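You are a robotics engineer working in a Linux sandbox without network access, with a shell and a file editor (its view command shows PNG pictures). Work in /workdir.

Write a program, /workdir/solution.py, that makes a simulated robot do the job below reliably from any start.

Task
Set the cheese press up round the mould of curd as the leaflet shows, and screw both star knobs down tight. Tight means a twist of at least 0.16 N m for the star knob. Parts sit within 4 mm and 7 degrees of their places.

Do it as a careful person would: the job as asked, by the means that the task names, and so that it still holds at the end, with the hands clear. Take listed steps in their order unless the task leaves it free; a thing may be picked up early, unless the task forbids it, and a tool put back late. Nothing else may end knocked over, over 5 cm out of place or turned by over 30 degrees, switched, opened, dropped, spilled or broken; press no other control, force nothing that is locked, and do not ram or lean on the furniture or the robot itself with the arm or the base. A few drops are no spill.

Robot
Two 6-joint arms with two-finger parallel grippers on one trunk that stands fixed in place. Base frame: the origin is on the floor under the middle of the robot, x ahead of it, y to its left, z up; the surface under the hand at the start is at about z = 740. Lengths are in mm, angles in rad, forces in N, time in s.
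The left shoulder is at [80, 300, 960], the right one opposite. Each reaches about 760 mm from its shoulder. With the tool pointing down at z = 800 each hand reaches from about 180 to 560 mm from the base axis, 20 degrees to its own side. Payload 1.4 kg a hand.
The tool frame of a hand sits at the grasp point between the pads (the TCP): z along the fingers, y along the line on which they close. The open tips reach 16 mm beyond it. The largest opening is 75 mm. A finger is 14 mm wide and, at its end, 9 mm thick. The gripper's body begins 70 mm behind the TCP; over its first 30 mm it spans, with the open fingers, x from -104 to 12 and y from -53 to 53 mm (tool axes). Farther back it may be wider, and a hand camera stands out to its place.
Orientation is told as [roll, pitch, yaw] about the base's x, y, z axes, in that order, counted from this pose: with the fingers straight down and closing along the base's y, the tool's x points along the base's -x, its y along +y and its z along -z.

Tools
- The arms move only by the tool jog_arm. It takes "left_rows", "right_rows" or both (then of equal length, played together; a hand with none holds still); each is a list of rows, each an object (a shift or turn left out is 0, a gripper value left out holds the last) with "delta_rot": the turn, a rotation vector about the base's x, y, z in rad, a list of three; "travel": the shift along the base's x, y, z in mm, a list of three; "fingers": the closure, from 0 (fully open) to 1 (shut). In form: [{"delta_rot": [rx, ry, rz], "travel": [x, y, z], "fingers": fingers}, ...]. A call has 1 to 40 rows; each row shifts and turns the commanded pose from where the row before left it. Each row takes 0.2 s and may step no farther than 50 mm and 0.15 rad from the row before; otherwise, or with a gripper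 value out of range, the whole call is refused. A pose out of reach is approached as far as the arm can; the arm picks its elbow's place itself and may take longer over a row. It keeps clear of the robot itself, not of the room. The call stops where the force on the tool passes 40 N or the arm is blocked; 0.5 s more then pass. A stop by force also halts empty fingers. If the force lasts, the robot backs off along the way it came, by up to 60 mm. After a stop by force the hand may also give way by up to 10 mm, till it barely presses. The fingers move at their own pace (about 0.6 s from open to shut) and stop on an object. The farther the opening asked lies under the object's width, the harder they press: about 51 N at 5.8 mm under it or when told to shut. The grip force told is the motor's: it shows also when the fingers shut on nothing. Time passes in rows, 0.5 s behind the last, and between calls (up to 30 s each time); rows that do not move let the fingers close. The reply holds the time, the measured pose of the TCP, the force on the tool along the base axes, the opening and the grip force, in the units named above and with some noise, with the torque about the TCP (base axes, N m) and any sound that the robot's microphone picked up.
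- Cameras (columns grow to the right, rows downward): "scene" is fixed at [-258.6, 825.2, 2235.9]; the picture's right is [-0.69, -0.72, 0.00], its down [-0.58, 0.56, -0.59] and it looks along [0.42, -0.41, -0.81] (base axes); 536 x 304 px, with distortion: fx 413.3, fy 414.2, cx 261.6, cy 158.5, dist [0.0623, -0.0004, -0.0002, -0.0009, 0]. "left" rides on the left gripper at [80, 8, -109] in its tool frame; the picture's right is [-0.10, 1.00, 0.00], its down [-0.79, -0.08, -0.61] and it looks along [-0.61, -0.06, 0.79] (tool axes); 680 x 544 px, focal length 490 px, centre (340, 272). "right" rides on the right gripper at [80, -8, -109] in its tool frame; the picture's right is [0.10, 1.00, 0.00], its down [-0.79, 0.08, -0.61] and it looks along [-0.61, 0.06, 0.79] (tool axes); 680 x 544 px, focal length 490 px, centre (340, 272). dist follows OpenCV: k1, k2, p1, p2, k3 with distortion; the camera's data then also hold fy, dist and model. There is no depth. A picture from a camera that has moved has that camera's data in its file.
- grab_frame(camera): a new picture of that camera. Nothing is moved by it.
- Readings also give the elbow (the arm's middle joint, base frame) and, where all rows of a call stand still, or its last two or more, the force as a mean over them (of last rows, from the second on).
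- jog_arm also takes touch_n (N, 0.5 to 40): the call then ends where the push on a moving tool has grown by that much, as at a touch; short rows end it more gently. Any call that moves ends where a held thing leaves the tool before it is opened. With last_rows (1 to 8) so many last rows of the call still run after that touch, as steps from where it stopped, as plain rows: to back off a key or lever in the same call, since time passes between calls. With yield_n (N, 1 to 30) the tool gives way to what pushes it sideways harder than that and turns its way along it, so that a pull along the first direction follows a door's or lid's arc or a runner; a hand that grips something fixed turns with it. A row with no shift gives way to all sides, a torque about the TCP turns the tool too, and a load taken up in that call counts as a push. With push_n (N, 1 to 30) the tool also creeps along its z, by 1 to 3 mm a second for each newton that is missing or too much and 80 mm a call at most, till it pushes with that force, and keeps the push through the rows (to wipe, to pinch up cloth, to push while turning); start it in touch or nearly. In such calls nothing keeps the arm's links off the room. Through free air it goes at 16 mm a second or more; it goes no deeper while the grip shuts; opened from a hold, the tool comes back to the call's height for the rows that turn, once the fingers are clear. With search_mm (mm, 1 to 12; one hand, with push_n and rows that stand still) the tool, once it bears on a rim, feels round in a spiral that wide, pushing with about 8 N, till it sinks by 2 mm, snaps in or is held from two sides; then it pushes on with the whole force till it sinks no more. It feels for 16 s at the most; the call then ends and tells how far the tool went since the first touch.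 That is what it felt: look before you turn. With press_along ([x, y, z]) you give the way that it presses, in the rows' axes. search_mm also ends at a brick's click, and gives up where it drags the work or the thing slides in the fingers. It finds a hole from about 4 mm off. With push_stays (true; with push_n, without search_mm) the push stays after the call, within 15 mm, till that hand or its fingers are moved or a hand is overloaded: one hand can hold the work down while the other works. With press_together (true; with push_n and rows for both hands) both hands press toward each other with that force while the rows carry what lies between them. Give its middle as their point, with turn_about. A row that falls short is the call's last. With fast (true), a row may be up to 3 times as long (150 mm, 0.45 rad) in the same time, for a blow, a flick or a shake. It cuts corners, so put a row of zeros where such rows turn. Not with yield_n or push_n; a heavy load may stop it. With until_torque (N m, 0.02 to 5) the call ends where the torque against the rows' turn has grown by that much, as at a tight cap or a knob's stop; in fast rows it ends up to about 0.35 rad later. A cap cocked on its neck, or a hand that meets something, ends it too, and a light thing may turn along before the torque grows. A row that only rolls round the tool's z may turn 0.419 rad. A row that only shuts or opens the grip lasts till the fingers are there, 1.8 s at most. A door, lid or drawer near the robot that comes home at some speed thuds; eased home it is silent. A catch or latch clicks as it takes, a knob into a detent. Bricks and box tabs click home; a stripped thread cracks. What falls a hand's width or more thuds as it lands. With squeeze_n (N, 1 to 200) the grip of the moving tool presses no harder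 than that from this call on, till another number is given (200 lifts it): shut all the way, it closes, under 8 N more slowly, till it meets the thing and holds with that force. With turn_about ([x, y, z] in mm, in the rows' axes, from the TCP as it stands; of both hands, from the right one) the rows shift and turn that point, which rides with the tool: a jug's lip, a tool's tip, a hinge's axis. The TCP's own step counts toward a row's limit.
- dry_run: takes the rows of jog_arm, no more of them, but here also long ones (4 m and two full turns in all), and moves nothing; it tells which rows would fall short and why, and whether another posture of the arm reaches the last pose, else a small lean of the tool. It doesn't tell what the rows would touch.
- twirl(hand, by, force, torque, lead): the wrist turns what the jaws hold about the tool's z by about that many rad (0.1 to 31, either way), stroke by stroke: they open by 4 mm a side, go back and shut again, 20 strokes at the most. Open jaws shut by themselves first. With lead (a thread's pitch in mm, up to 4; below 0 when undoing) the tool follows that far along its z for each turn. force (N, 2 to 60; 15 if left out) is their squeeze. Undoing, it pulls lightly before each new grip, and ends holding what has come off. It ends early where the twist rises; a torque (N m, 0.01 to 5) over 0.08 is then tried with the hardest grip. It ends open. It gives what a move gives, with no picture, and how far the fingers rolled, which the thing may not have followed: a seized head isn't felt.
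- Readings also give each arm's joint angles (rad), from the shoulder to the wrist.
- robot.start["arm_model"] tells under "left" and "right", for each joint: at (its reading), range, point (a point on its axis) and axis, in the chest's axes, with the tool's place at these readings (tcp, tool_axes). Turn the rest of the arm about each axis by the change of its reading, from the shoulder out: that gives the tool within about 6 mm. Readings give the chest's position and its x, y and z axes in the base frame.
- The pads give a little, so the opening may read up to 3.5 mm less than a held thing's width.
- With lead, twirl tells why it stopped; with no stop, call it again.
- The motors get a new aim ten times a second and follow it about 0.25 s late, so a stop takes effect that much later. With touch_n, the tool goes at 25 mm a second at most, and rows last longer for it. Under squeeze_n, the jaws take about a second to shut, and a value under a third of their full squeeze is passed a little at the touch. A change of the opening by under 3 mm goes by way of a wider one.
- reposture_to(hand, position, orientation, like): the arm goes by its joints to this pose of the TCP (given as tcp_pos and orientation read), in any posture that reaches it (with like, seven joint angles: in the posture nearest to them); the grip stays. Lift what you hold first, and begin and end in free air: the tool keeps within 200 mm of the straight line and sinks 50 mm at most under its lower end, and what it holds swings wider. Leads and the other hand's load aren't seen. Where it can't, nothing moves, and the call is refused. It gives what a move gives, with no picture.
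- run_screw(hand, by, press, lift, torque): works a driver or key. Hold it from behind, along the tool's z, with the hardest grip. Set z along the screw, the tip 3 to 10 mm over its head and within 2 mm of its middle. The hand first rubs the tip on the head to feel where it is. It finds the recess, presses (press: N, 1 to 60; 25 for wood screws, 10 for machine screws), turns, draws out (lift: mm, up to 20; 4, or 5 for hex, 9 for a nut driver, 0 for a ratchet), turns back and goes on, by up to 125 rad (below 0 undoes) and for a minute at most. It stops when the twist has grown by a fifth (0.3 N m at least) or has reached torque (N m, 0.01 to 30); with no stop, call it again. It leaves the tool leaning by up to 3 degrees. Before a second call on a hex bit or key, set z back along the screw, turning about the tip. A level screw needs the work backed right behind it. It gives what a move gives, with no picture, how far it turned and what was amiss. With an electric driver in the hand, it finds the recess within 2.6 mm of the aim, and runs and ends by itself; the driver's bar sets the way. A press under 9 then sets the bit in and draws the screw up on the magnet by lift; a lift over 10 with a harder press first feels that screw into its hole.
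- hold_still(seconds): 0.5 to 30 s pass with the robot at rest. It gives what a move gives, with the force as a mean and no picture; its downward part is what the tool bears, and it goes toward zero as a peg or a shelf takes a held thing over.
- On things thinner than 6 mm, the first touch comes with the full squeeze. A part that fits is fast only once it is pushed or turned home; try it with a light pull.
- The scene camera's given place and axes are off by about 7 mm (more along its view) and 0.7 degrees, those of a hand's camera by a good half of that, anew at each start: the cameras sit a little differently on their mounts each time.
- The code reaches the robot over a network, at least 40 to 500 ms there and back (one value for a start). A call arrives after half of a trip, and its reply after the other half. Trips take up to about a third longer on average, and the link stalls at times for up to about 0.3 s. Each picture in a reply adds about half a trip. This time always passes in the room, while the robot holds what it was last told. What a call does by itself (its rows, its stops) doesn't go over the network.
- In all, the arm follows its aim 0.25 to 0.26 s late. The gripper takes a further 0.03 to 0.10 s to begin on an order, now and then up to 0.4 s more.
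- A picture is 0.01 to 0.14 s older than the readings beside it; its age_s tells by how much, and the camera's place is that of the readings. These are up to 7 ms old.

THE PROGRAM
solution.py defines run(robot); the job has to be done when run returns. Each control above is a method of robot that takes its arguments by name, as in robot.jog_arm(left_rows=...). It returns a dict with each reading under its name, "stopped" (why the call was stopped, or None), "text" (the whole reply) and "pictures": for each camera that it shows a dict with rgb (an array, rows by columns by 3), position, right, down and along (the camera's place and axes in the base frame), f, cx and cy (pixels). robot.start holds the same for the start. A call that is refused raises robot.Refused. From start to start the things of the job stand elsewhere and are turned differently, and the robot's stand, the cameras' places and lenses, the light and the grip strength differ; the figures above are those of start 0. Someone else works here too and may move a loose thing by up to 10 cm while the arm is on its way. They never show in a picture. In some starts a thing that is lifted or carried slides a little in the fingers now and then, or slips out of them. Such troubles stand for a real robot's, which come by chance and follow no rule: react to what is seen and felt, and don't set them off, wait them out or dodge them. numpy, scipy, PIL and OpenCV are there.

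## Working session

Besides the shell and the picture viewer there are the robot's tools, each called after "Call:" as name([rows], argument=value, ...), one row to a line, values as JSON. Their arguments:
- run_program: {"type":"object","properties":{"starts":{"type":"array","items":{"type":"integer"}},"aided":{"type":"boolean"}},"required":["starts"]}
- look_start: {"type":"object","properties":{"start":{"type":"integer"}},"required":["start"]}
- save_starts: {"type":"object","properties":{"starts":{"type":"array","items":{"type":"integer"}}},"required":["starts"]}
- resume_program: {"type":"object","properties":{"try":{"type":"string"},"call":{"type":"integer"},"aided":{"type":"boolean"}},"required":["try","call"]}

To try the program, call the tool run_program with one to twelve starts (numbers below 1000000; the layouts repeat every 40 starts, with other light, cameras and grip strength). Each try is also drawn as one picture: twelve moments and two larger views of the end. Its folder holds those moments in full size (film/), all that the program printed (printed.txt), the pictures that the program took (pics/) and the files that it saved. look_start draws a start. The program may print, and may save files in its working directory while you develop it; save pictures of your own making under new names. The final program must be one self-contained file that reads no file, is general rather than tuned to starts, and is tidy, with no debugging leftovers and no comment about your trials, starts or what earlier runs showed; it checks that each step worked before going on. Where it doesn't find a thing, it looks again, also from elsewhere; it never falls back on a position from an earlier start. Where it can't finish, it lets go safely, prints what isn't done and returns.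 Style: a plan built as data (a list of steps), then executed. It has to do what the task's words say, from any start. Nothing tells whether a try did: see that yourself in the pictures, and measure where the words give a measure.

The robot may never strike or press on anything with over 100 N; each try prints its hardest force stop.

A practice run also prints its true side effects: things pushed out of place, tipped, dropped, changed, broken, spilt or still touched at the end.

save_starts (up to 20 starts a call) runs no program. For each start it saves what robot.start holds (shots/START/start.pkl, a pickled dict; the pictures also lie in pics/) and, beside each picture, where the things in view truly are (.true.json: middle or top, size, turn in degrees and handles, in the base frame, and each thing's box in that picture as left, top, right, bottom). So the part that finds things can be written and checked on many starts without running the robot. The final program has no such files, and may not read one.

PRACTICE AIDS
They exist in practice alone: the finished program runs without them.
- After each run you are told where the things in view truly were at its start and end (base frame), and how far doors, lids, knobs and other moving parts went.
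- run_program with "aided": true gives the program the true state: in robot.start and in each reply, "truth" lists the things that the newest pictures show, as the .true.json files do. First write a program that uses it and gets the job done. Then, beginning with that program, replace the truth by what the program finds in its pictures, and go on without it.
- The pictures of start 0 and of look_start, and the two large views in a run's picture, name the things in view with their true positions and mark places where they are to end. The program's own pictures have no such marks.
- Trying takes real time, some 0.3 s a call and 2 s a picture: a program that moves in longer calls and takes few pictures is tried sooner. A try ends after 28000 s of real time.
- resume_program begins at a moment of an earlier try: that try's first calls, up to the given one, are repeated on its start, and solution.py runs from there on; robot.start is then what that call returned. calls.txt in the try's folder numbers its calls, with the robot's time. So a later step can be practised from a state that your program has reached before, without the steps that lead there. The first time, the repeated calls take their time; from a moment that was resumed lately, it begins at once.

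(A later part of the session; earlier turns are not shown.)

View /workdir/dev/m1.png

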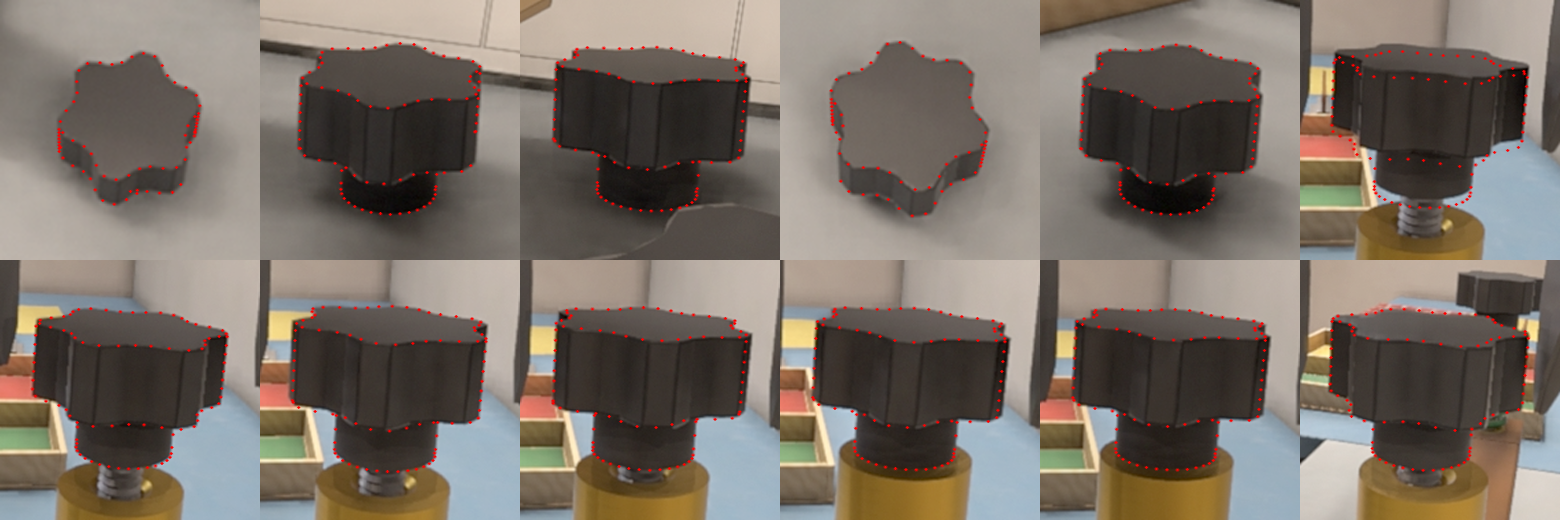

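```bash
cd /workdir; wc -l src/*.py; cat dev/mk.py; cat dev/suffix.py
```

```text
  188 src/a_kin.py
  176 src/b_shapes.py
  114 src/c_parts.py
  177 src/d_vision.py
  120 src/e_calib.py
   68 src/f_find.py
  138 src/g_room.py
  247 src/h_plan.py
  107 src/i_hand.py
  426 src/j_job.py
 1761 total
"""mk.py [stop=N] [resume=runs/xxx/stateK.pkl] [exp=file] [final]"""
import sys,glob,pickle
a=dict(x.split('=') if '=' in x else (x,1) for x in sys.argv[1:])
s=''.join(open(f).read() for f in sorted(glob.glob('/workdir/src/*.py')))
if 'final' not in a:
    r=open(a['resume'],'rb').read() if 'resume' in a else None
    s+=f"\nSTOP={a.get('stop',99)}\nRESUME={r!r}\n"+open('/workdir/dev/suffix.py').read()+(open(a['exp']).read() if 'exp' in a else '')
    if r: print('resume at call',pickle.loads(r)['n'])
compile(s,'solution.py','exec');open(a.get('out','/workdir/solution.py'),'w').write(s)


# ================= development only
import pickle, time, traceback, os
np.set_printoptions(linewidth=200, suppress=True, precision=1)
TAP = None
class Tap:
    def __init__(s, robot, n=0):
        s.r, s.start, s.Refused, s.n, s.log = robot, robot.start, robot.Refused, n, [('start', {}, robot.start)]
    def __getattr__(s, name):
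        def call(**kw):
            r = getattr(s.r, name)(**kw); s.n += 1; s.log.append((name, kw, r)); s.last = r
            return r
        return call
LINES = []
def say(*a):
    LINES.append(f'[{TAP.n}] ' + ' '.join(str(x) for x in a)); open('lines.txt', 'a').write(LINES[-1]+'\n')
def ps(p): return f"{p.p.round(1)} y{heading(p.R[:,0])/DEG:.1f} l{lean(p.R)/DEG:.1f}"
def draw(v, bodies, crop=340, pad=30, gamma=.7):
    img = (255*(v.rgb[:, :, ::-1]/255.)**gamma).astype(np.uint8)
    U = [v.outline(b, o)[1] for b, o in bodies]; o = np.zeros(2); z = 0.5
    if crop and U and len(U[0]):
        lo, hi = U[0].min(0), U[0].max(0); r = int((hi-lo).max()/2+pad); o = ((lo+hi)/2-r).round(); z = crop/(2*r)
        img = cv2.warpAffine(img, np.array([[1, 0, -o[0]], [0, 1, -o[1]]]), (2*r, 2*r))
    img = cv2.resize(img, None, fx=z, fy=z, interpolation=cv2.INTER_CUBIC if z > 1 else cv2.INTER_AREA)
    for k, uu in enumerate(U):
        for u in uu: cv2.circle(img, tuple((((u-o+.5)*z-.5)*16).round().astype(int).tolist()), 12, [(0, 0, 255), (0, 200, 0), (255, 0, 255)][min(k, 2)], -1, cv2.LINE_AA, 4)
    return img[::-1, ::-1].copy()
def shot(v, tag, bodies, **kw):
    os.makedirs('ov', exist_ok=True); cv2.imwrite(f'ov/{TAP.n:03d}_{tag}.png', draw(v, bodies, **kw))
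def patch(owner, name):
    def deco(f):
        old = owner[name] if isinstance(owner, dict) else getattr(owner, name)
        new = lambda *a, **k: f(old, *a, **k)
        if isinstance(owner, dict): owner[name] = new
        else: setattr(owner, name, new)
    return deco
@patch(View, '__init__')
def _(old, s, pic, *a): old(s, pic, *a); s.rgb = pic['rgb']
@patch(Hand, 'push')
def _(old, s, *c, **k):
    r = old(s, *c, **k); d = TAP.last
    say('  mv', s.side[0], len(c), c[-1].p.round(0), 'err', s.pose.p-c[-1].p, rotvec(s.pose.R@c[-1].R.T)/DEG, 'F', d[s.side+'_wrist_force'], 'w', s.opening, (r or '')[:75], 'OUT' if 'out of reach' in d['text'] else '')
    return r
@patch(Hand, 'open_to')
def _(old, s, o, **k):
    r = old(s, o, **k); say('  open', s.side[0], o, '->', s.opening, TAP.last[s.side+'_finger_force'], r or ''); return r
LASTFIT = []
@patch(globals(), 'fit')
def _(old, *a, **k):
    m = old(*a, **k); LASTFIT.append(m); del LASTFIT[:-30]; return m
@patch(globals(), 'match_part')
def _(old, v, part, rough, others, *a):
    LASTFIT.clear(); p = old(v, part, rough, others, *a)
    if v.in_front:
        b = max(LASTFIT, key=lambda m: m.score)
        say(' match', part.name, p and ps(p), 'shift', b.pose.p-rough.p, f'{b.score:.2f} {colour_fill(v,part,b.pose):.2f}'); shot(v, 'match', [(Body(part.shape, p or b.pose), others)])
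    return p
@patch(globals(), 'plan_carry')
def _(old, m, room, th, goal, rise):
    t0 = time.time(); c, e = old(m, room, th, goal, rise)
    say('plan', th.part.name, ps(th.pose), c and f"{c.side} tilt {np.arctan2(c.grip.R[0,2],-c.grip.R[2,2])/DEG:.0f} cost {c.cost:.1f} yaw {heading(c.take.tool.R[:,1])/DEG-90:.0f}>{heading(c.leave.tool.R[:,1])/DEG-90:.0f}", 'direct' if e is goal else e and ps(e), f'{time.time()-t0:.0f}s')
    return c, e
@patch(Hand, 'sweep')
def _(old, s, arc, o, *a, **k):
    r = old(s, arc, o, *a, **k); d = TAP.last
    say('  sweep', s.side[0], 'turn' if o == 0 else 'back', len(arc), 'err', s.pose.p-arc[-1].p, 'yaw %.0f/%.0f' % tuple(wrap(heading(p.R[:,1])-np.pi/2)/DEG for p in (s.pose, arc[-1])), 'F', d[s.side+'_wrist_force'], 'T', d[s.side+'_torque'], 'w', s.opening, (r or '')[:70])
    return r
@patch(Hand, 'note')
def _(old, s, r):
    old(s, r)
    if TAP and 'text' in r:
        for l in r['text'].split('\n'):
            if l and not l.startswith(('t:', 'left_', 'right_', 'chest', 'stopped')): say('   TEXT', l[:200])
@patch(Job, 'lower')
def _(old, s, hand, near, goal, rise):
    r = old(s, hand, near, goal, rise); say('lower', hand.load.part.name, f'left {r:.1f} of {rise}'); return r
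@patch(Job, 'feel_for_fit')
def _(old, s, hand):
    p = hand.pose; r = old(s, hand); say('FEEL', hand.pose.p-p.p); return r
@patch(Job, 'sight_load')
def _(old, s, hand, v, *a):
    LASTFIT.clear(); h = hand.held; r = old(s, hand, v, *a)
    say(' load', 'shift', hand.held.p-h.p, 'turn', rotvec(hand.held.R@h.R.T)/DEG, f'{max(m.score for m in LASTFIT):.2f}')
    shot(v, 'load', [(Body(hand.load.part.shape, v.tool@hand.held), s.room.in_sight(hand.load))]); return r
@patch(Job, 'sight_assembly')
def _(old, s, v, load=()):
    LASTFIT.clear(); r = old(s, v, load); m = LASTFIT[-1]
    say(' assembly', r.world(v.tool.p)-v.tool.p, f'{m.score:.2f} n{m.samples}')
    shot(v, 'assembly', [(Body(Group(s.room.assembly()), r), load)]+[(b, []) for b in load], crop=560, pad=60); return r
@patch(Job, 'sight_placed')
def _(old, s, v, th, g):
    r = old(s, v, th, g); m = max(LASTFIT[1:], key=lambda m: m.merit)
    say('placed', th.part.name, 'was', ps(s.room.press.inverse()@th.pose), 'seen', r and ps(s.room.press.inverse()@r), f'{m.score:.2f} n{m.samples}')
    shot(v, 'placed', [(Body(th.part.shape, m.pose), s.room.in_sight(th))], pad=60); return r
@patch(Job, 'scan')
def _(old, s, v):
    t0 = time.time(); was = {t: t.pose for t in s.room.things}; old(s, v)
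    say(' scan', f'{time.time()-t0:.0f}s', ' '.join(f"{'' if t in was else '+'}{t.part.name.split()[-1][:4]}({t.pose.p[0]:.0f},{t.pose.p[1]:.0f})~{t.doubt:.0f}" for t in s.room.things if was.get(t) is not t.pose), *[f'-{t.part.name}' for t in was if t not in s.room.things])
    shot(v, 'scan', [(t.body, s.room.in_sight(t)) for t in s.room.things], crop=0)
@patch(Trouble, '__init__')
def _(old, s, *a): old(s, *a); say('TROUBLE', *a)
def pk(p): return p and (p.p, p.R)
def unpk(t): return t and Pose(*t)
def keep(job, k):
    r = job.room
    pickle.dump(dict(n=TAP.n, k=k, press=pk(r.press), leaf=pk(r.fixtures[3].pose), things=[(t.part.name, pk(t.pose), t.doubt, t.fitted) for t in r.things],
        hands={sd: (h.model.first_joints, h.model.errors, h.grey) for sd, h in job.hands.items()}, reply={a: b for a, b in next((e[2] for e in TAP.log[::-1] if 'left_tcp_pos' in e[2])).items() if a != 'pictures'}), open(f'state{k}.pkl', 'wb'))
    say('STATE', k)
def restore(robot, st):
    class R: start = dict(st['reply'], pictures={sd: dict(rgb=np.full((8, 8, 3), 150)) for sd in SIDES})
    job = Job(R); job.robot = robot; r = job.room; r.press = unpk(st['press'])
    r.fixtures = [STAND, Body(PRESS, r.press), Body(NEIGHBOURS, r.press), Body(LEAFLET, unpk(st['leaf']))]
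    r.things = [Thing([p for p in PARTS if p.name == n][0], unpk(p), d, f) for n, p, d, f in st['things']]
    for sd, h in job.hands.items():
        h.robot = robot; h.model.first_joints, e, h.grey = st['hands'][sd]; h.model.set_errors(e)
    robot.log[0] = ('start', {}, st['reply'])
    return job
@patch(Job, 'do')
def _(old, s, step):
    k = [i for i, x in enumerate(PLAN) if x is step][0]
    keep(s, k)
    if k >= STOP: raise KeyboardInterrupt
    return old(s, step)
real_run = run
def run(robot):
    global TAP
    st = RESUME and pickle.loads(RESUME)
    TAP = Tap(robot, st['n'] if st else 0); t0 = time.process_time()
    try:
        if st:
            job = restore(TAP, st)
            if 'experiment' in globals(): experiment(job)
            else:
                for step in PLAN[st['k']:]: job.do(step)
                job.stand_back()
        else: real_run(TAP)
    except KeyboardInterrupt: pass
    except BaseException: say(traceback.format_exc()); print(traceback.format_exc()[-300:])
    pickle.dump([(a, b, dict(c, pictures={k: {x: y for x, y in p.items() if x != 'rgb'} for k, p in (c.get('pictures') or {}).items()})) for a, b, c in TAP.log], open('log.pkl', 'wb'))
    print('calls', TAP.n, 'cpu', round(time.process_time()-t0), 'troubles', len([l for l in LINES if 'TROUBLE' in l]))
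```

```bash
cd /workdir; cat src/a_kin.py src/b_shapes.py src/c_parts.py
```

```text
"""Sets up the cheese press as its leaflet shows and screws both star knobs tight.

The hand cameras do all the finding. Each arm is first calibrated on the press itself; every part is then
measured on the table, again in the fingers, and against its place before it is lowered.
Lengths are in mm, angles in rad. A body's origin is the middle of its underside.
"""
from contextlib import suppress
from copy import copy
from dataclasses import dataclass
from functools import lru_cache
from itertools import compress, islice, product

import cv2
import numpy as np
from scipy.optimize import least_squares
from scipy.sparse.csgraph import dijkstra
from scipy.spatial import ConvexHull
from scipy.spatial.transform import Rotation

TABLE = 740.0
AHEAD, LEFT, UP = np.eye(3)
DEG = np.pi / 180
SIDES = {"left": 1, "right": -1}


class Trouble(Exception):
    """A step did not work out."""


# ---------------------------------------------------------------- geometry and kinematics

def unit(v):
    return v / np.linalg.norm(v, axis=-1, keepdims=True)


def dot(a, b):
    return (a * b).sum(-1, keepdims=True)


def turn(rotvec):
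    return cv2.Rodrigues(np.asarray(rotvec, float))[0]


def rotvec(R):
    return Rotation.from_matrix(R).as_rotvec()


def yawed(angle):
    return turn(UP * angle)


def heading(v):
    return np.arctan2(v[1], v[0])


def wrap(angle, period=2 * np.pi):
    return (angle + period / 2) % period - period / 2


def lean(R):
    """The angle between a body's axis and the vertical."""
    return np.arccos(np.clip(R[2, 2], -1, 1))


FINGERS_DOWN = np.diag([-1.0, 1.0, -1.0])


def tool_axes(yaw, tilt, roll=0.0):
    """The tool leaning by tilt from straight down toward the heading yaw, closing level unless rolled."""
    return yawed(yaw) @ turn([0, -tilt, 0]) @ yawed(roll) @ FINGERS_DOWN


@dataclass
class Pose:
    p: np.ndarray
    R: np.ndarray

    def __matmul__(self, other):
        return Pose(self.p + self.R @ other.p, self.R @ other.R)

    def inverse(self):
        return Pose(-self.R.T @ self.p, self.R.T)

    def world(self, points):
        return np.asarray(points, float) @ self.R.T + self.p

    def local(self, points):
        return (points - self.p) @ self.R

    def shifted(self, by):
        return Pose(self.p + by, self.R)

    def swung(self, angle, centre):
        """Turned about the vertical through centre."""
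        return Pose(centre + yawed(angle) @ (self.p - centre), yawed(angle) @ self.R)

    def way_to(self, other, step, angle_step):
        """Evenly spaced poses up to the other one."""
        shift, spin = other.p - self.p, rotvec(other.R @ self.R.T)
        n = int(np.ceil(max(np.linalg.norm(shift) / step, np.linalg.norm(spin) / angle_step, 1)))
        return [Pose(self.p + shift * k / n, turn(spin * k / n) @ self.R) for k in range(1, n + 1)]


def upright(x, y, z=TABLE, yaw=0.0):
    return Pose(np.array([x, y, z], float), yawed(yaw))


def stacked(poses):
    """Many poses as one, for working on all of them at once."""
    return Pose(np.array([pose.p for pose in poses]), np.array([pose.R for pose in poses]))


ORIGIN = upright(0, 0, 0)

UPPER_ARM, FOREARM, ELBOW_ZERO, WRIST = 264.0, 252.24, 0.2401, 74.0
TOOL_SIDE, TOOL_LENGTH = 44.0, 166.3
JOINT_LOW = np.array([-2.4, -1.3, 0.68, -1.45, 0.25, -1.95])
JOINT_HIGH = np.array([2.4, 1.9, 2.85, 1.45, 2.89, 1.95])
SAG = np.array([0, 1.0e-3, 1.2e-3, 5e-3, 15e-3, 0])  # rad per N m of gravity torque


def arm_base(side):
    return np.array([60.0, 300.0 * SIDES[side], 960.0])


def forward(side, q):
    """The tool's pose, and the places of the elbow and both wrist joints."""
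    s, q = SIDES[side], q.T[..., None]
    out, across = np.cos(q[0]) * AHEAD - s * np.sin(q[0]) * LEFT, s * np.sin(q[0]) * AHEAD + np.cos(q[0]) * LEFT
    fore, tilt = q[1] + q[2] - ELBOW_ZERO, np.pi - q[1] - q[2] - q[3]
    swing, roll = s * (q[4] - np.pi / 2), -s * q[5]
    down, back = np.sin(tilt) * out - np.cos(tilt) * UP, -np.cos(tilt) * out - np.sin(tilt) * UP
    elbow = arm_base(side) + 20 * out + UPPER_ARM * (np.sin(q[1]) * out + np.cos(q[1]) * UP)
    wrist = elbow + FOREARM * (np.sin(fore) * out + np.cos(fore) * UP)
    knuckle = wrist + WRIST * down
    z, sideways = np.cos(swing) * down + np.sin(swing) * across, np.cos(swing) * across - np.sin(swing) * down
    x, y = np.cos(roll) * back + np.sin(roll) * sideways, np.cos(roll) * sideways - np.sin(roll) * back
    return Pose(knuckle + TOOL_LENGTH * z + TOOL_SIDE * x, np.stack([x, y, z], -1)), np.array([elbow, wrist, knuckle])


def joints_for(side, tool):
    """The joint angles for a tool pose; beyond the arm's length, those of the stretched arm."""
    s, (x, y, z) = SIDES[side], (tool.R[..., k] for k in range(3))
    knuckle = tool.p - TOOL_LENGTH * z - TOOL_SIDE * x - arm_base(side)
    azimuth = np.arctan2(dot(knuckle, LEFT), dot(knuckle, AHEAD))
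    out, across = np.cos(azimuth) * AHEAD + np.sin(azimuth) * LEFT, np.cos(azimuth) * LEFT - np.sin(azimuth) * AHEAD
    tilt, swing = np.arctan2(dot(z, out), -dot(z, UP)), np.arcsin(dot(z, across).clip(-1, 1))
    a, b = dot(knuckle, out) - 20 - WRIST * np.sin(tilt), dot(knuckle, UP) + WRIST * np.cos(tilt)
    bend = np.arccos(((a * a + b * b - UPPER_ARM ** 2 - FOREARM ** 2) / (2 * UPPER_ARM * FOREARM)).clip(-1, 1))
    shoulder = np.arctan2(a, b) - np.arctan2(FOREARM * np.sin(bend), UPPER_ARM + FOREARM * np.cos(bend))
    elbow, back = bend + ELBOW_ZERO, -np.cos(tilt) * out - np.sin(tilt) * UP
    return np.concatenate([-s * azimuth, shoulder, elbow, np.pi - tilt - shoulder - elbow, np.pi / 2 + s * swing,
                           -s * np.arctan2(-dot(back, y), dot(back, x))], -1)


def gravity_torques(q):
    q = q.T
    tilt, swing = np.pi - q[1] - q[2] - q[3], q[4] - np.pi / 2
    wrist = np.sin(tilt) * (0.94 + 0.52 * np.cos(swing))
    elbow, none = wrist + 4.8 * np.sin(q[1] + q[2] - ELBOW_ZERO), 0 * wrist
    return np.array([none, elbow + 7.8 * np.sin(q[1]), elbow, wrist, -0.52 * np.sin(swing) * np.cos(tilt), none]).T


class ArmModel:
    """Links what an arm reads to where its tool and camera truly are."""

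    # joint offsets, camera shift, camera turn, the tool's own error in the first posture
    SPREAD = np.array([0.006, 0.007, 0.012, 0.06, 0.03, 0.06, 5, 5, 5, 0.007, 0.007, 0.007, 1.5, 1.5, 1.5])

    def __init__(self, side, first_joints):
        k = -SIDES[side]
        axes = np.array([[0.0976 * k, 0.9952, 0], [-0.7869, 0.0772 * k, -0.6122], [-0.6093, 0.0597 * k, 0.7907]])
        self.side, self.first_joints = side, first_joints
        self.given_mount = Pose(np.array([80, -7.8 * k, -109.2]), Rotation.from_matrix(axes.T).as_matrix())
        self.set_errors(np.zeros(len(self.SPREAD)))

    def set_errors(self, errors):
        self.errors, self.shift = errors, np.zeros(3)
        self.shift = errors[12:] + forward(self.side, self.first_joints)[0].p - self.true_tool(self.first_joints).p
        self.mount = Pose(self.given_mount.p + errors[6:9], turn(errors[9:12]) @ self.given_mount.R)

    def true_tool(self, q):
        return forward(self.side, q + self.errors[:6] + SAG * gravity_torques(q))[0].shifted(self.shift)

    def joints(self, true_tool):
        """The joint readings at which the tool truly has this pose."""
        q = joints_for(self.side, true_tool.shifted(-self.shift)) - self.errors[:6]
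        return q - SAG * gravity_torques(q - SAG * gravity_torques(q))


# ---------------------------------------------------------------- solids and their visible edges

def signed_distance(*excess):
    """The distance to a solid, from how far points lie beyond each of its bounds."""
    excess = np.array(excess)
    return np.minimum(excess.max(0), 0) + np.sqrt((np.maximum(excess, 0) ** 2).sum(0))


def span_between(start, way, low, high):
    """Where rays enter and leave a layer, as fractions of their way."""
    way = np.where(np.abs(way) < 1e-6, 1e-6, way)
    a, b = (low + 0.2 - start) / way, (high - 0.2 - start) / way
    return np.minimum(a, b), np.maximum(a, b)


def span_in_circle(start, way, radius):
    a, b = (way ** 2).sum(1) + 1e-9, way @ start
    half = np.sqrt(np.maximum(b * b - a * (start @ start - radius ** 2), 0))
    return (-b - half) / a, (-b + half) / a


@dataclass
class Drum:
    """An upright cylinder, or with a bore a tube."""
    radius: float
    low: float
    high: float
    bore: float = 0.0
    at: tuple = (0.0, 0.0)

    @property
    def reach(self):
        return np.hypot(np.hypot(*self.at) + self.radius, self.high)

    def distance(self, points):
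        r, z = np.hypot(points[:, 0] - self.at[0], points[:, 1] - self.at[1]), points[:, 2]
        across = np.maximum(r - self.radius, self.bore - r) if self.bore else r - self.radius
        return signed_distance(across, np.maximum(self.low - z, z - self.high))

    def hides(self, eye, points):
        way, start = points - eye, eye[:2] - self.at
        a, b = span_between(eye[2], way[:, 2], self.low, self.high)
        c, d = span_in_circle(start, way[:, :2], self.radius - 0.2)
        enter, leave = np.maximum(np.maximum(a, c), 0), np.minimum(np.minimum(b, d), 1)
        if not self.bore:
            return enter < leave
        c, d = span_in_circle(start, way[:, :2], self.bore + 0.2)
        return (enter < leave) & ((enter < c) | (leave > d))


class Box:
    def __init__(self, low, high, frame=ORIGIN):
        self.low, self.high, self.frame = np.array(low, float), np.array(high, float), frame
        self.corners = frame.world(list(product(*zip(low, high))))
        self.reach = np.linalg.norm(self.corners, axis=1).max()

    def distance(self, points):
        points = self.frame.local(points)
        return signed_distance(*np.maximum(self.low - points, points - self.high).T)

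    def hides(self, eye, points):
        a, b = span_between(self.frame.local(eye), (points - eye) @ self.frame.R, self.low, self.high)
        return np.maximum(a.max(1), 0) < np.minimum(b.min(1), 1)

    def edges(self, spacing=6.0):
        pairs = [[i, i | bit] for i in range(8) for bit in (1, 2, 4) if not i & bit]
        return np.vstack([path(self.corners[pair], spacing) for pair in pairs])


class Hull:
    """The convex solid round some points."""

    def __init__(self, points):
        self.faces, self.reach = ConvexHull(points).equations, np.linalg.norm(points, axis=1).max()

    def hides(self, eye, points):
        outside, inward = self.faces[:, :3] @ eye + self.faces[:, 3], (eye - points) @ self.faces[:, :3].T
        crossing = outside / np.where(np.abs(inward) < 1e-9, 1e-9, inward)
        return np.where(inward > -1e-9, crossing, 0).max(1) < np.where(inward > -1e-9, 1, crossing).min(1).clip(max=1)


def path(corners, spacing=3.0, weight=1.0):
    """Edge samples along a polyline: rows of point, direction and weight."""
    corners, rows = np.array(corners, float), []
    for a, b in zip(corners, corners[1:]):
        n = int(np.ceil(np.linalg.norm(b - a) / spacing))
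        rows += [np.r_[a + (b - a) * (k + 0.5) / n, unit(b - a), weight] for k in range(n)]
    return np.array(rows)


def ring(radius, z, at=(0, 0), weight=1.0):
    n = int(np.clip(3 * radius, 12, 72))
    a = np.arange(n) * 2 * np.pi / n
    return np.c_[at[0] + radius * np.cos(a), at[1] + radius * np.sin(a), np.full(n, z),
                 -np.sin(a), np.cos(a), np.zeros(n), np.full(n, weight)]


def flanks(drum, eye):
    """Edge samples along the two sides of a drum's silhouette."""
    toward = eye[:2] - drum.at
    half = np.arccos(min(drum.radius / np.linalg.norm(toward), 1))
    n = int(np.clip((drum.high - drum.low) / 2.5, 3, 36))
    z = np.tile(drum.low + (drum.high - drum.low) * (np.arange(n) + 0.5) / n, 2)
    a = np.repeat(heading(toward) + np.array([-half, half]), n)
    return np.c_[drum.at + drum.radius * np.c_[np.cos(a), np.sin(a)], z, np.tile([0, 0, 1, 1], (2 * n, 1))]


class Shape:
    def __init__(self, solids, marks, rounds=()):
        self.solids, self.marks, self.rounds = solids, np.vstack([np.zeros((0, 7)), *marks]), rounds
        self.reach = max((solid.reach for solid in solids), default=0)

    def edges(self, eye):
        return np.vstack([self.marks] + [flanks(drum, eye) for drum in self.rounds])


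class Coil(Shape):
    """A right-handed helix of round wire, of which only the silhouette counts."""

    def __init__(self, radius, wire, low, high, turns):
        super().__init__([Drum(radius, low + 3.5 * wire, high - 3.5 * wire)], [])
        a = np.linspace(0, 2 * np.pi * turns, int(36 * turns) + 1)
        self.line = np.c_[radius * np.cos(a), radius * np.sin(a), np.linspace(low + wire, high - wire, len(a))]
        self.along, self.wire = unit(np.gradient(self.line, axis=0)), wire

    def edges(self, eye):
        sight = self.line - eye
        aside = self.wire * unit(np.cross(self.along, sight))
        aside, line = np.vstack([aside, -aside]), np.tile(self.line, (2, 1))
        misses = (sight ** 2).sum(1) - (unit(line + 1.5 * aside - eye) @ sight.T) ** 2
        outermost = misses.min(1) > 1.4 * self.wire ** 2
        return np.c_[line + aside, np.tile(self.along, (2, 1)), np.ones(len(line))][outermost]


class Star(Shape):
    """A head with six lobes on a hub."""

    def __init__(self, radius, hub, low, high):
        a = np.arange(37) * 10 * DEG
        self.rim = (radius - 2.4 * (1 - np.cos(6 * a)))[:, None] * np.c_[np.cos(a), np.sin(a)]
        self.low, self.high, hub = low, high, Drum(hub, 0, low)
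        lobes = [Drum(4.6, low, high, at=at * (1 - 5 / radius)) for at in self.rim[:-1:6]]
        rims = [path(np.c_[self.rim, np.full(37, z)], 9) for z in (low, high)]
        super().__init__([hub, Drum(radius - 5, low, high), *lobes], [*rims, ring(hub.radius, 0)], [hub])

    def edges(self, eye):
        bearings = wrap(heading((self.rim - eye[:2]).T) - heading(-eye))
        sides = self.rim[[bearings.argmin(), bearings.argmax()]]
        return np.vstack([super().edges(eye)] + [path([(*at, self.low), (*at, self.high)], 2) for at in sides])


@dataclass
class Body:
    shape: Shape
    pose: Pose

    def distance(self, points):
        points = self.pose.local(points)
        return np.min([solid.distance(points) for solid in self.shape.solids], axis=0)

    def hides(self, eye, points):
        eye, points = self.pose.local(eye), self.pose.local(points)
        return np.any([np.zeros(len(points))] + [solid.hides(eye, points) for solid in self.shape.solids], axis=0)


class Group:
    """Bodies that count as one shape."""

    def __init__(self, bodies):
        self.solids = bodies

    def edges(self, eye):
        rows = [(body.pose, body.shape.edges(body.pose.local(eye))) for body in self.solids]
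        return np.vstack([np.c_[pose.world(e[:, :3]), e[:, 3:6] @ pose.R.T, e[:, 6]] for pose, e in rows])


# ---------------------------------------------------------------- the gripper, the press and its parts

FINGER_BACK = np.array([[6, 2.1, 15.6], [4.6, 7.8, -10.3], [6.1, 18.6, -40.2]])
FINGER_FRONT = np.array([[6, 0, 15.6], [-6.4, 0, 15.5], [-24.1, 0.5, -3.7], [-48, 1.6, -34.7]])


def both_fingers(points, opening):
    return [(np.asarray(points) + [0, opening / 2, 0]) * [1, sign, 1] for sign in (1, -1)]


def finger_shape(opening):
    return Shape([], [path(edge) for line in (FINGER_BACK, FINGER_FRONT) for edge in both_fingers(line, opening)])


def gripper_pieces(side, opening):
    """Convex pieces that together cover what a hand's camera sees of its gripper."""
    tip = [*FINGER_BACK[:2], *FINGER_FRONT[:3]]
    root = [FINGER_BACK[1], FINGER_FRONT[2], (4.6, 0, -10.3), (-56, 1.9, -45), (7, 24, -53), (7, 24, -75), (7, 0, -75)]
    rack = np.array(list(product((8, -30), (opening / 2 - 37, opening / 2 + 24), (-60, -80))))
    return both_fingers(tip, opening) + both_fingers(root, opening) + [rack * [1, SIDES[side], 1]]


PALE_WOOD = ((28, 38), (0.26, 0.55), (0.45, 9))  # hue, saturation, brightness against the table's
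BOARD = np.array([69.7, 112, 21.8])
RODS, ROD_TOP = [(0, 88), (0, -88)], 212.0
PEGS, SCREWS = list(product((47.4, -47.4), repeat=2)), list(product((56, -56), (98, -98)))


def press_shape():
    board = Box(BOARD * [-1, -1, 0.1], BOARD)
    rods = [drum for at in RODS for drum in (Drum(4.9, 27, 160, at=at), Drum(4.6, 160, ROD_TOP, at=at))]
    flanges = [Drum(9, BOARD[2], 27, at=at) for at in RODS]
    pegs = [Drum(3.6, BOARD[2], 34, at=at) for at in PEGS]
    marks = [ring(9, 27, at, 0.5) for at in RODS] + [ring(4, BOARD[2], at, 0.5) for at in SCREWS]
    rounds = rods + [Drum(3.6, BOARD[2], 30, at=at) for at in PEGS]
    return Shape([board, *rods, *flanges, *pegs], [board.edges(), *marks], rounds)


PRESS = press_shape()


@dataclass(eq=False)
class Part:
    """A kind of loose part: how it looks and how it is held."""
    name: str
    shape: Shape
    radius: float
    height: float
    colour: tuple  # hue, saturation and brightness ranges
    patch: tuple  # half length, half width and height of the patch that has this colour
    period: float  # the turn after which it looks the same; 0 if it is round
    width: float  # between the pads
    grips: tuple  # where the pads' middle goes, for a tool that heads along the part's x
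    least_tilt: float = -np.inf  # of the tool that brings it to its place

    @property
    def bulk(self):
        """The shape that the hands keep clear of."""
        return Shape([Drum(self.radius, 0, self.height)], []) if self.radius < 25 else self.shape


def tray_shape():
    wall = Drum(62, 0, 21.5, 58.2)
    ribs = [Box((45.3, -1.6, 4), (58.2, 1.6, 11.5), upright(0, 0, 0, k * 60 * DEG)) for k in range(6)]
    rings = [ring(62, 21.5), ring(58.2, 21.5), ring(62, 0, weight=0.4), ring(58.2, 4, weight=0.5)]
    return Shape([wall, Drum(62, 0, 4), *ribs], rings + [rib.edges(5) * [1, 1, 1, 1, 1, 1, 0.4] for rib in ribs], [wall])


def mould_shape():
    wall = Drum(44, 0, 77.5, 40.3)
    rings = [ring(44, 77.5), ring(41, 77.5, weight=0.6), ring(44, 0), ring(40.3, 51, weight=0.4)]
    return Shape([wall, Drum(44, 0, 51)], rings, [wall])


def follower_shape():
    disc, stem = Drum(38.8, 0, 10), Drum(11.2, 10, 40)
    return Shape([disc, stem, Drum(7.6, 10, 45.6)], [ring(38.8, 10), ring(38.8, 0.5), ring(11.2, 10), ring(7.6, 45.6)],
                 [disc, stem])


def bar_shape():
    bar = Box((-105.8, -17.8, 0), (105.8, 17.8, 17.7))
    return Shape([bar], [bar.edges()] + [ring(r, 17.7, at[::-1]) for at in RODS for r in (9.7, 7.8)])


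def sleeve(radius, low, high, bore=0.0):
    drum = Drum(radius, low, high, bore)
    return Shape([drum], [ring(radius, low), ring(radius, high)] + [ring(bore, high)] * bool(bore), [drum])


def leaflet_shape():
    """An A3 sheet on a wedge, in the sheet's own frame, with the large picture of the press from above."""
    frames = [[(0, y0, z0), (0, y1, z0), (0, y1, z1), (0, y0, z1), (0, y0, z0)]
              for y0, y1, z0, z1 in ((-210, 210, 2, 297), (-155, -44, 12, 81))]
    return Shape([Box((0, -210, 0), (180, 210, 297))], [path(frames[0], 12), path(frames[1], 5)])


LEAFLET, LEAFLET_LEAN = leaflet_shape(), Pose(np.zeros(3), turn([0, 27 * DEG, 0]))
DARK_WOOD, YELLOW = ((10, 28), (0.25, 0.7), (0.1, 9)), ((33, 58), (0.5, 1), (0.2, 9))
TRAY = Part("whey tray", tray_shape(), 62, 22, ((213, 236), (0.28, 1), (0.1, 9)), (62, 62, 14), 60 * DEG,
            4, ((-4, 60, 17), (-4, -60, 17)))
MOULD = Part("mould", mould_shape(), 44, 78, ((24, 56), (0.09, 0.3), (0.4, 9)), (38, 38, 66), 0,
             4, ((-2, 42, 70), (-2, -42, 70), (4, 41, 73), (4, -41, 73)))
FOLLOWER = Part("follower", follower_shape(), 39, 46, YELLOW, (39, 39, 8), 0, 22.5, ((0, 0, 35),))
BLOCK = Part("pusher block", sleeve(25.8, 0, 42), 26, 42, DARK_WOOD, (26, 26, 21), 0, 52, ((0, 0, 28), (0, 0, 34)))
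BAR = Part("bar", bar_shape(), 108, 18, DARK_WOOD, (106, 18, 14), np.pi,
           36, ((0, 0, 14), (-30, 0, 14), (-55, 0, 14), (-85, 0, 14)))
SPRING = Part("spring", Coil(8.6, 1.65, -0.7, 32.7, 6), 11, 32, ((90, 170), (0.16, 1), (0.1, 9)), (11, 11, 16),
              2 * np.pi, 21, ((0, 0, 21), (-3, 0, 28)))
COLLAR = Part("collar", sleeve(14.3, 0, 15.8, 6.9), 14.5, 16, YELLOW, (14, 14, 8), 0, 29, ((0, 0, 14), (-3, 0, 16)))
KNOB = Part("star knob", Star(21, 10.7, 12, 28), 21, 28, ((0, 360), (0, 0.35), (0, 0.68)), (19, 19, 20),
            60 * DEG, 38, ((4, 0, 19), (0, 0, 23)), least_tilt=40 * DEG)
```

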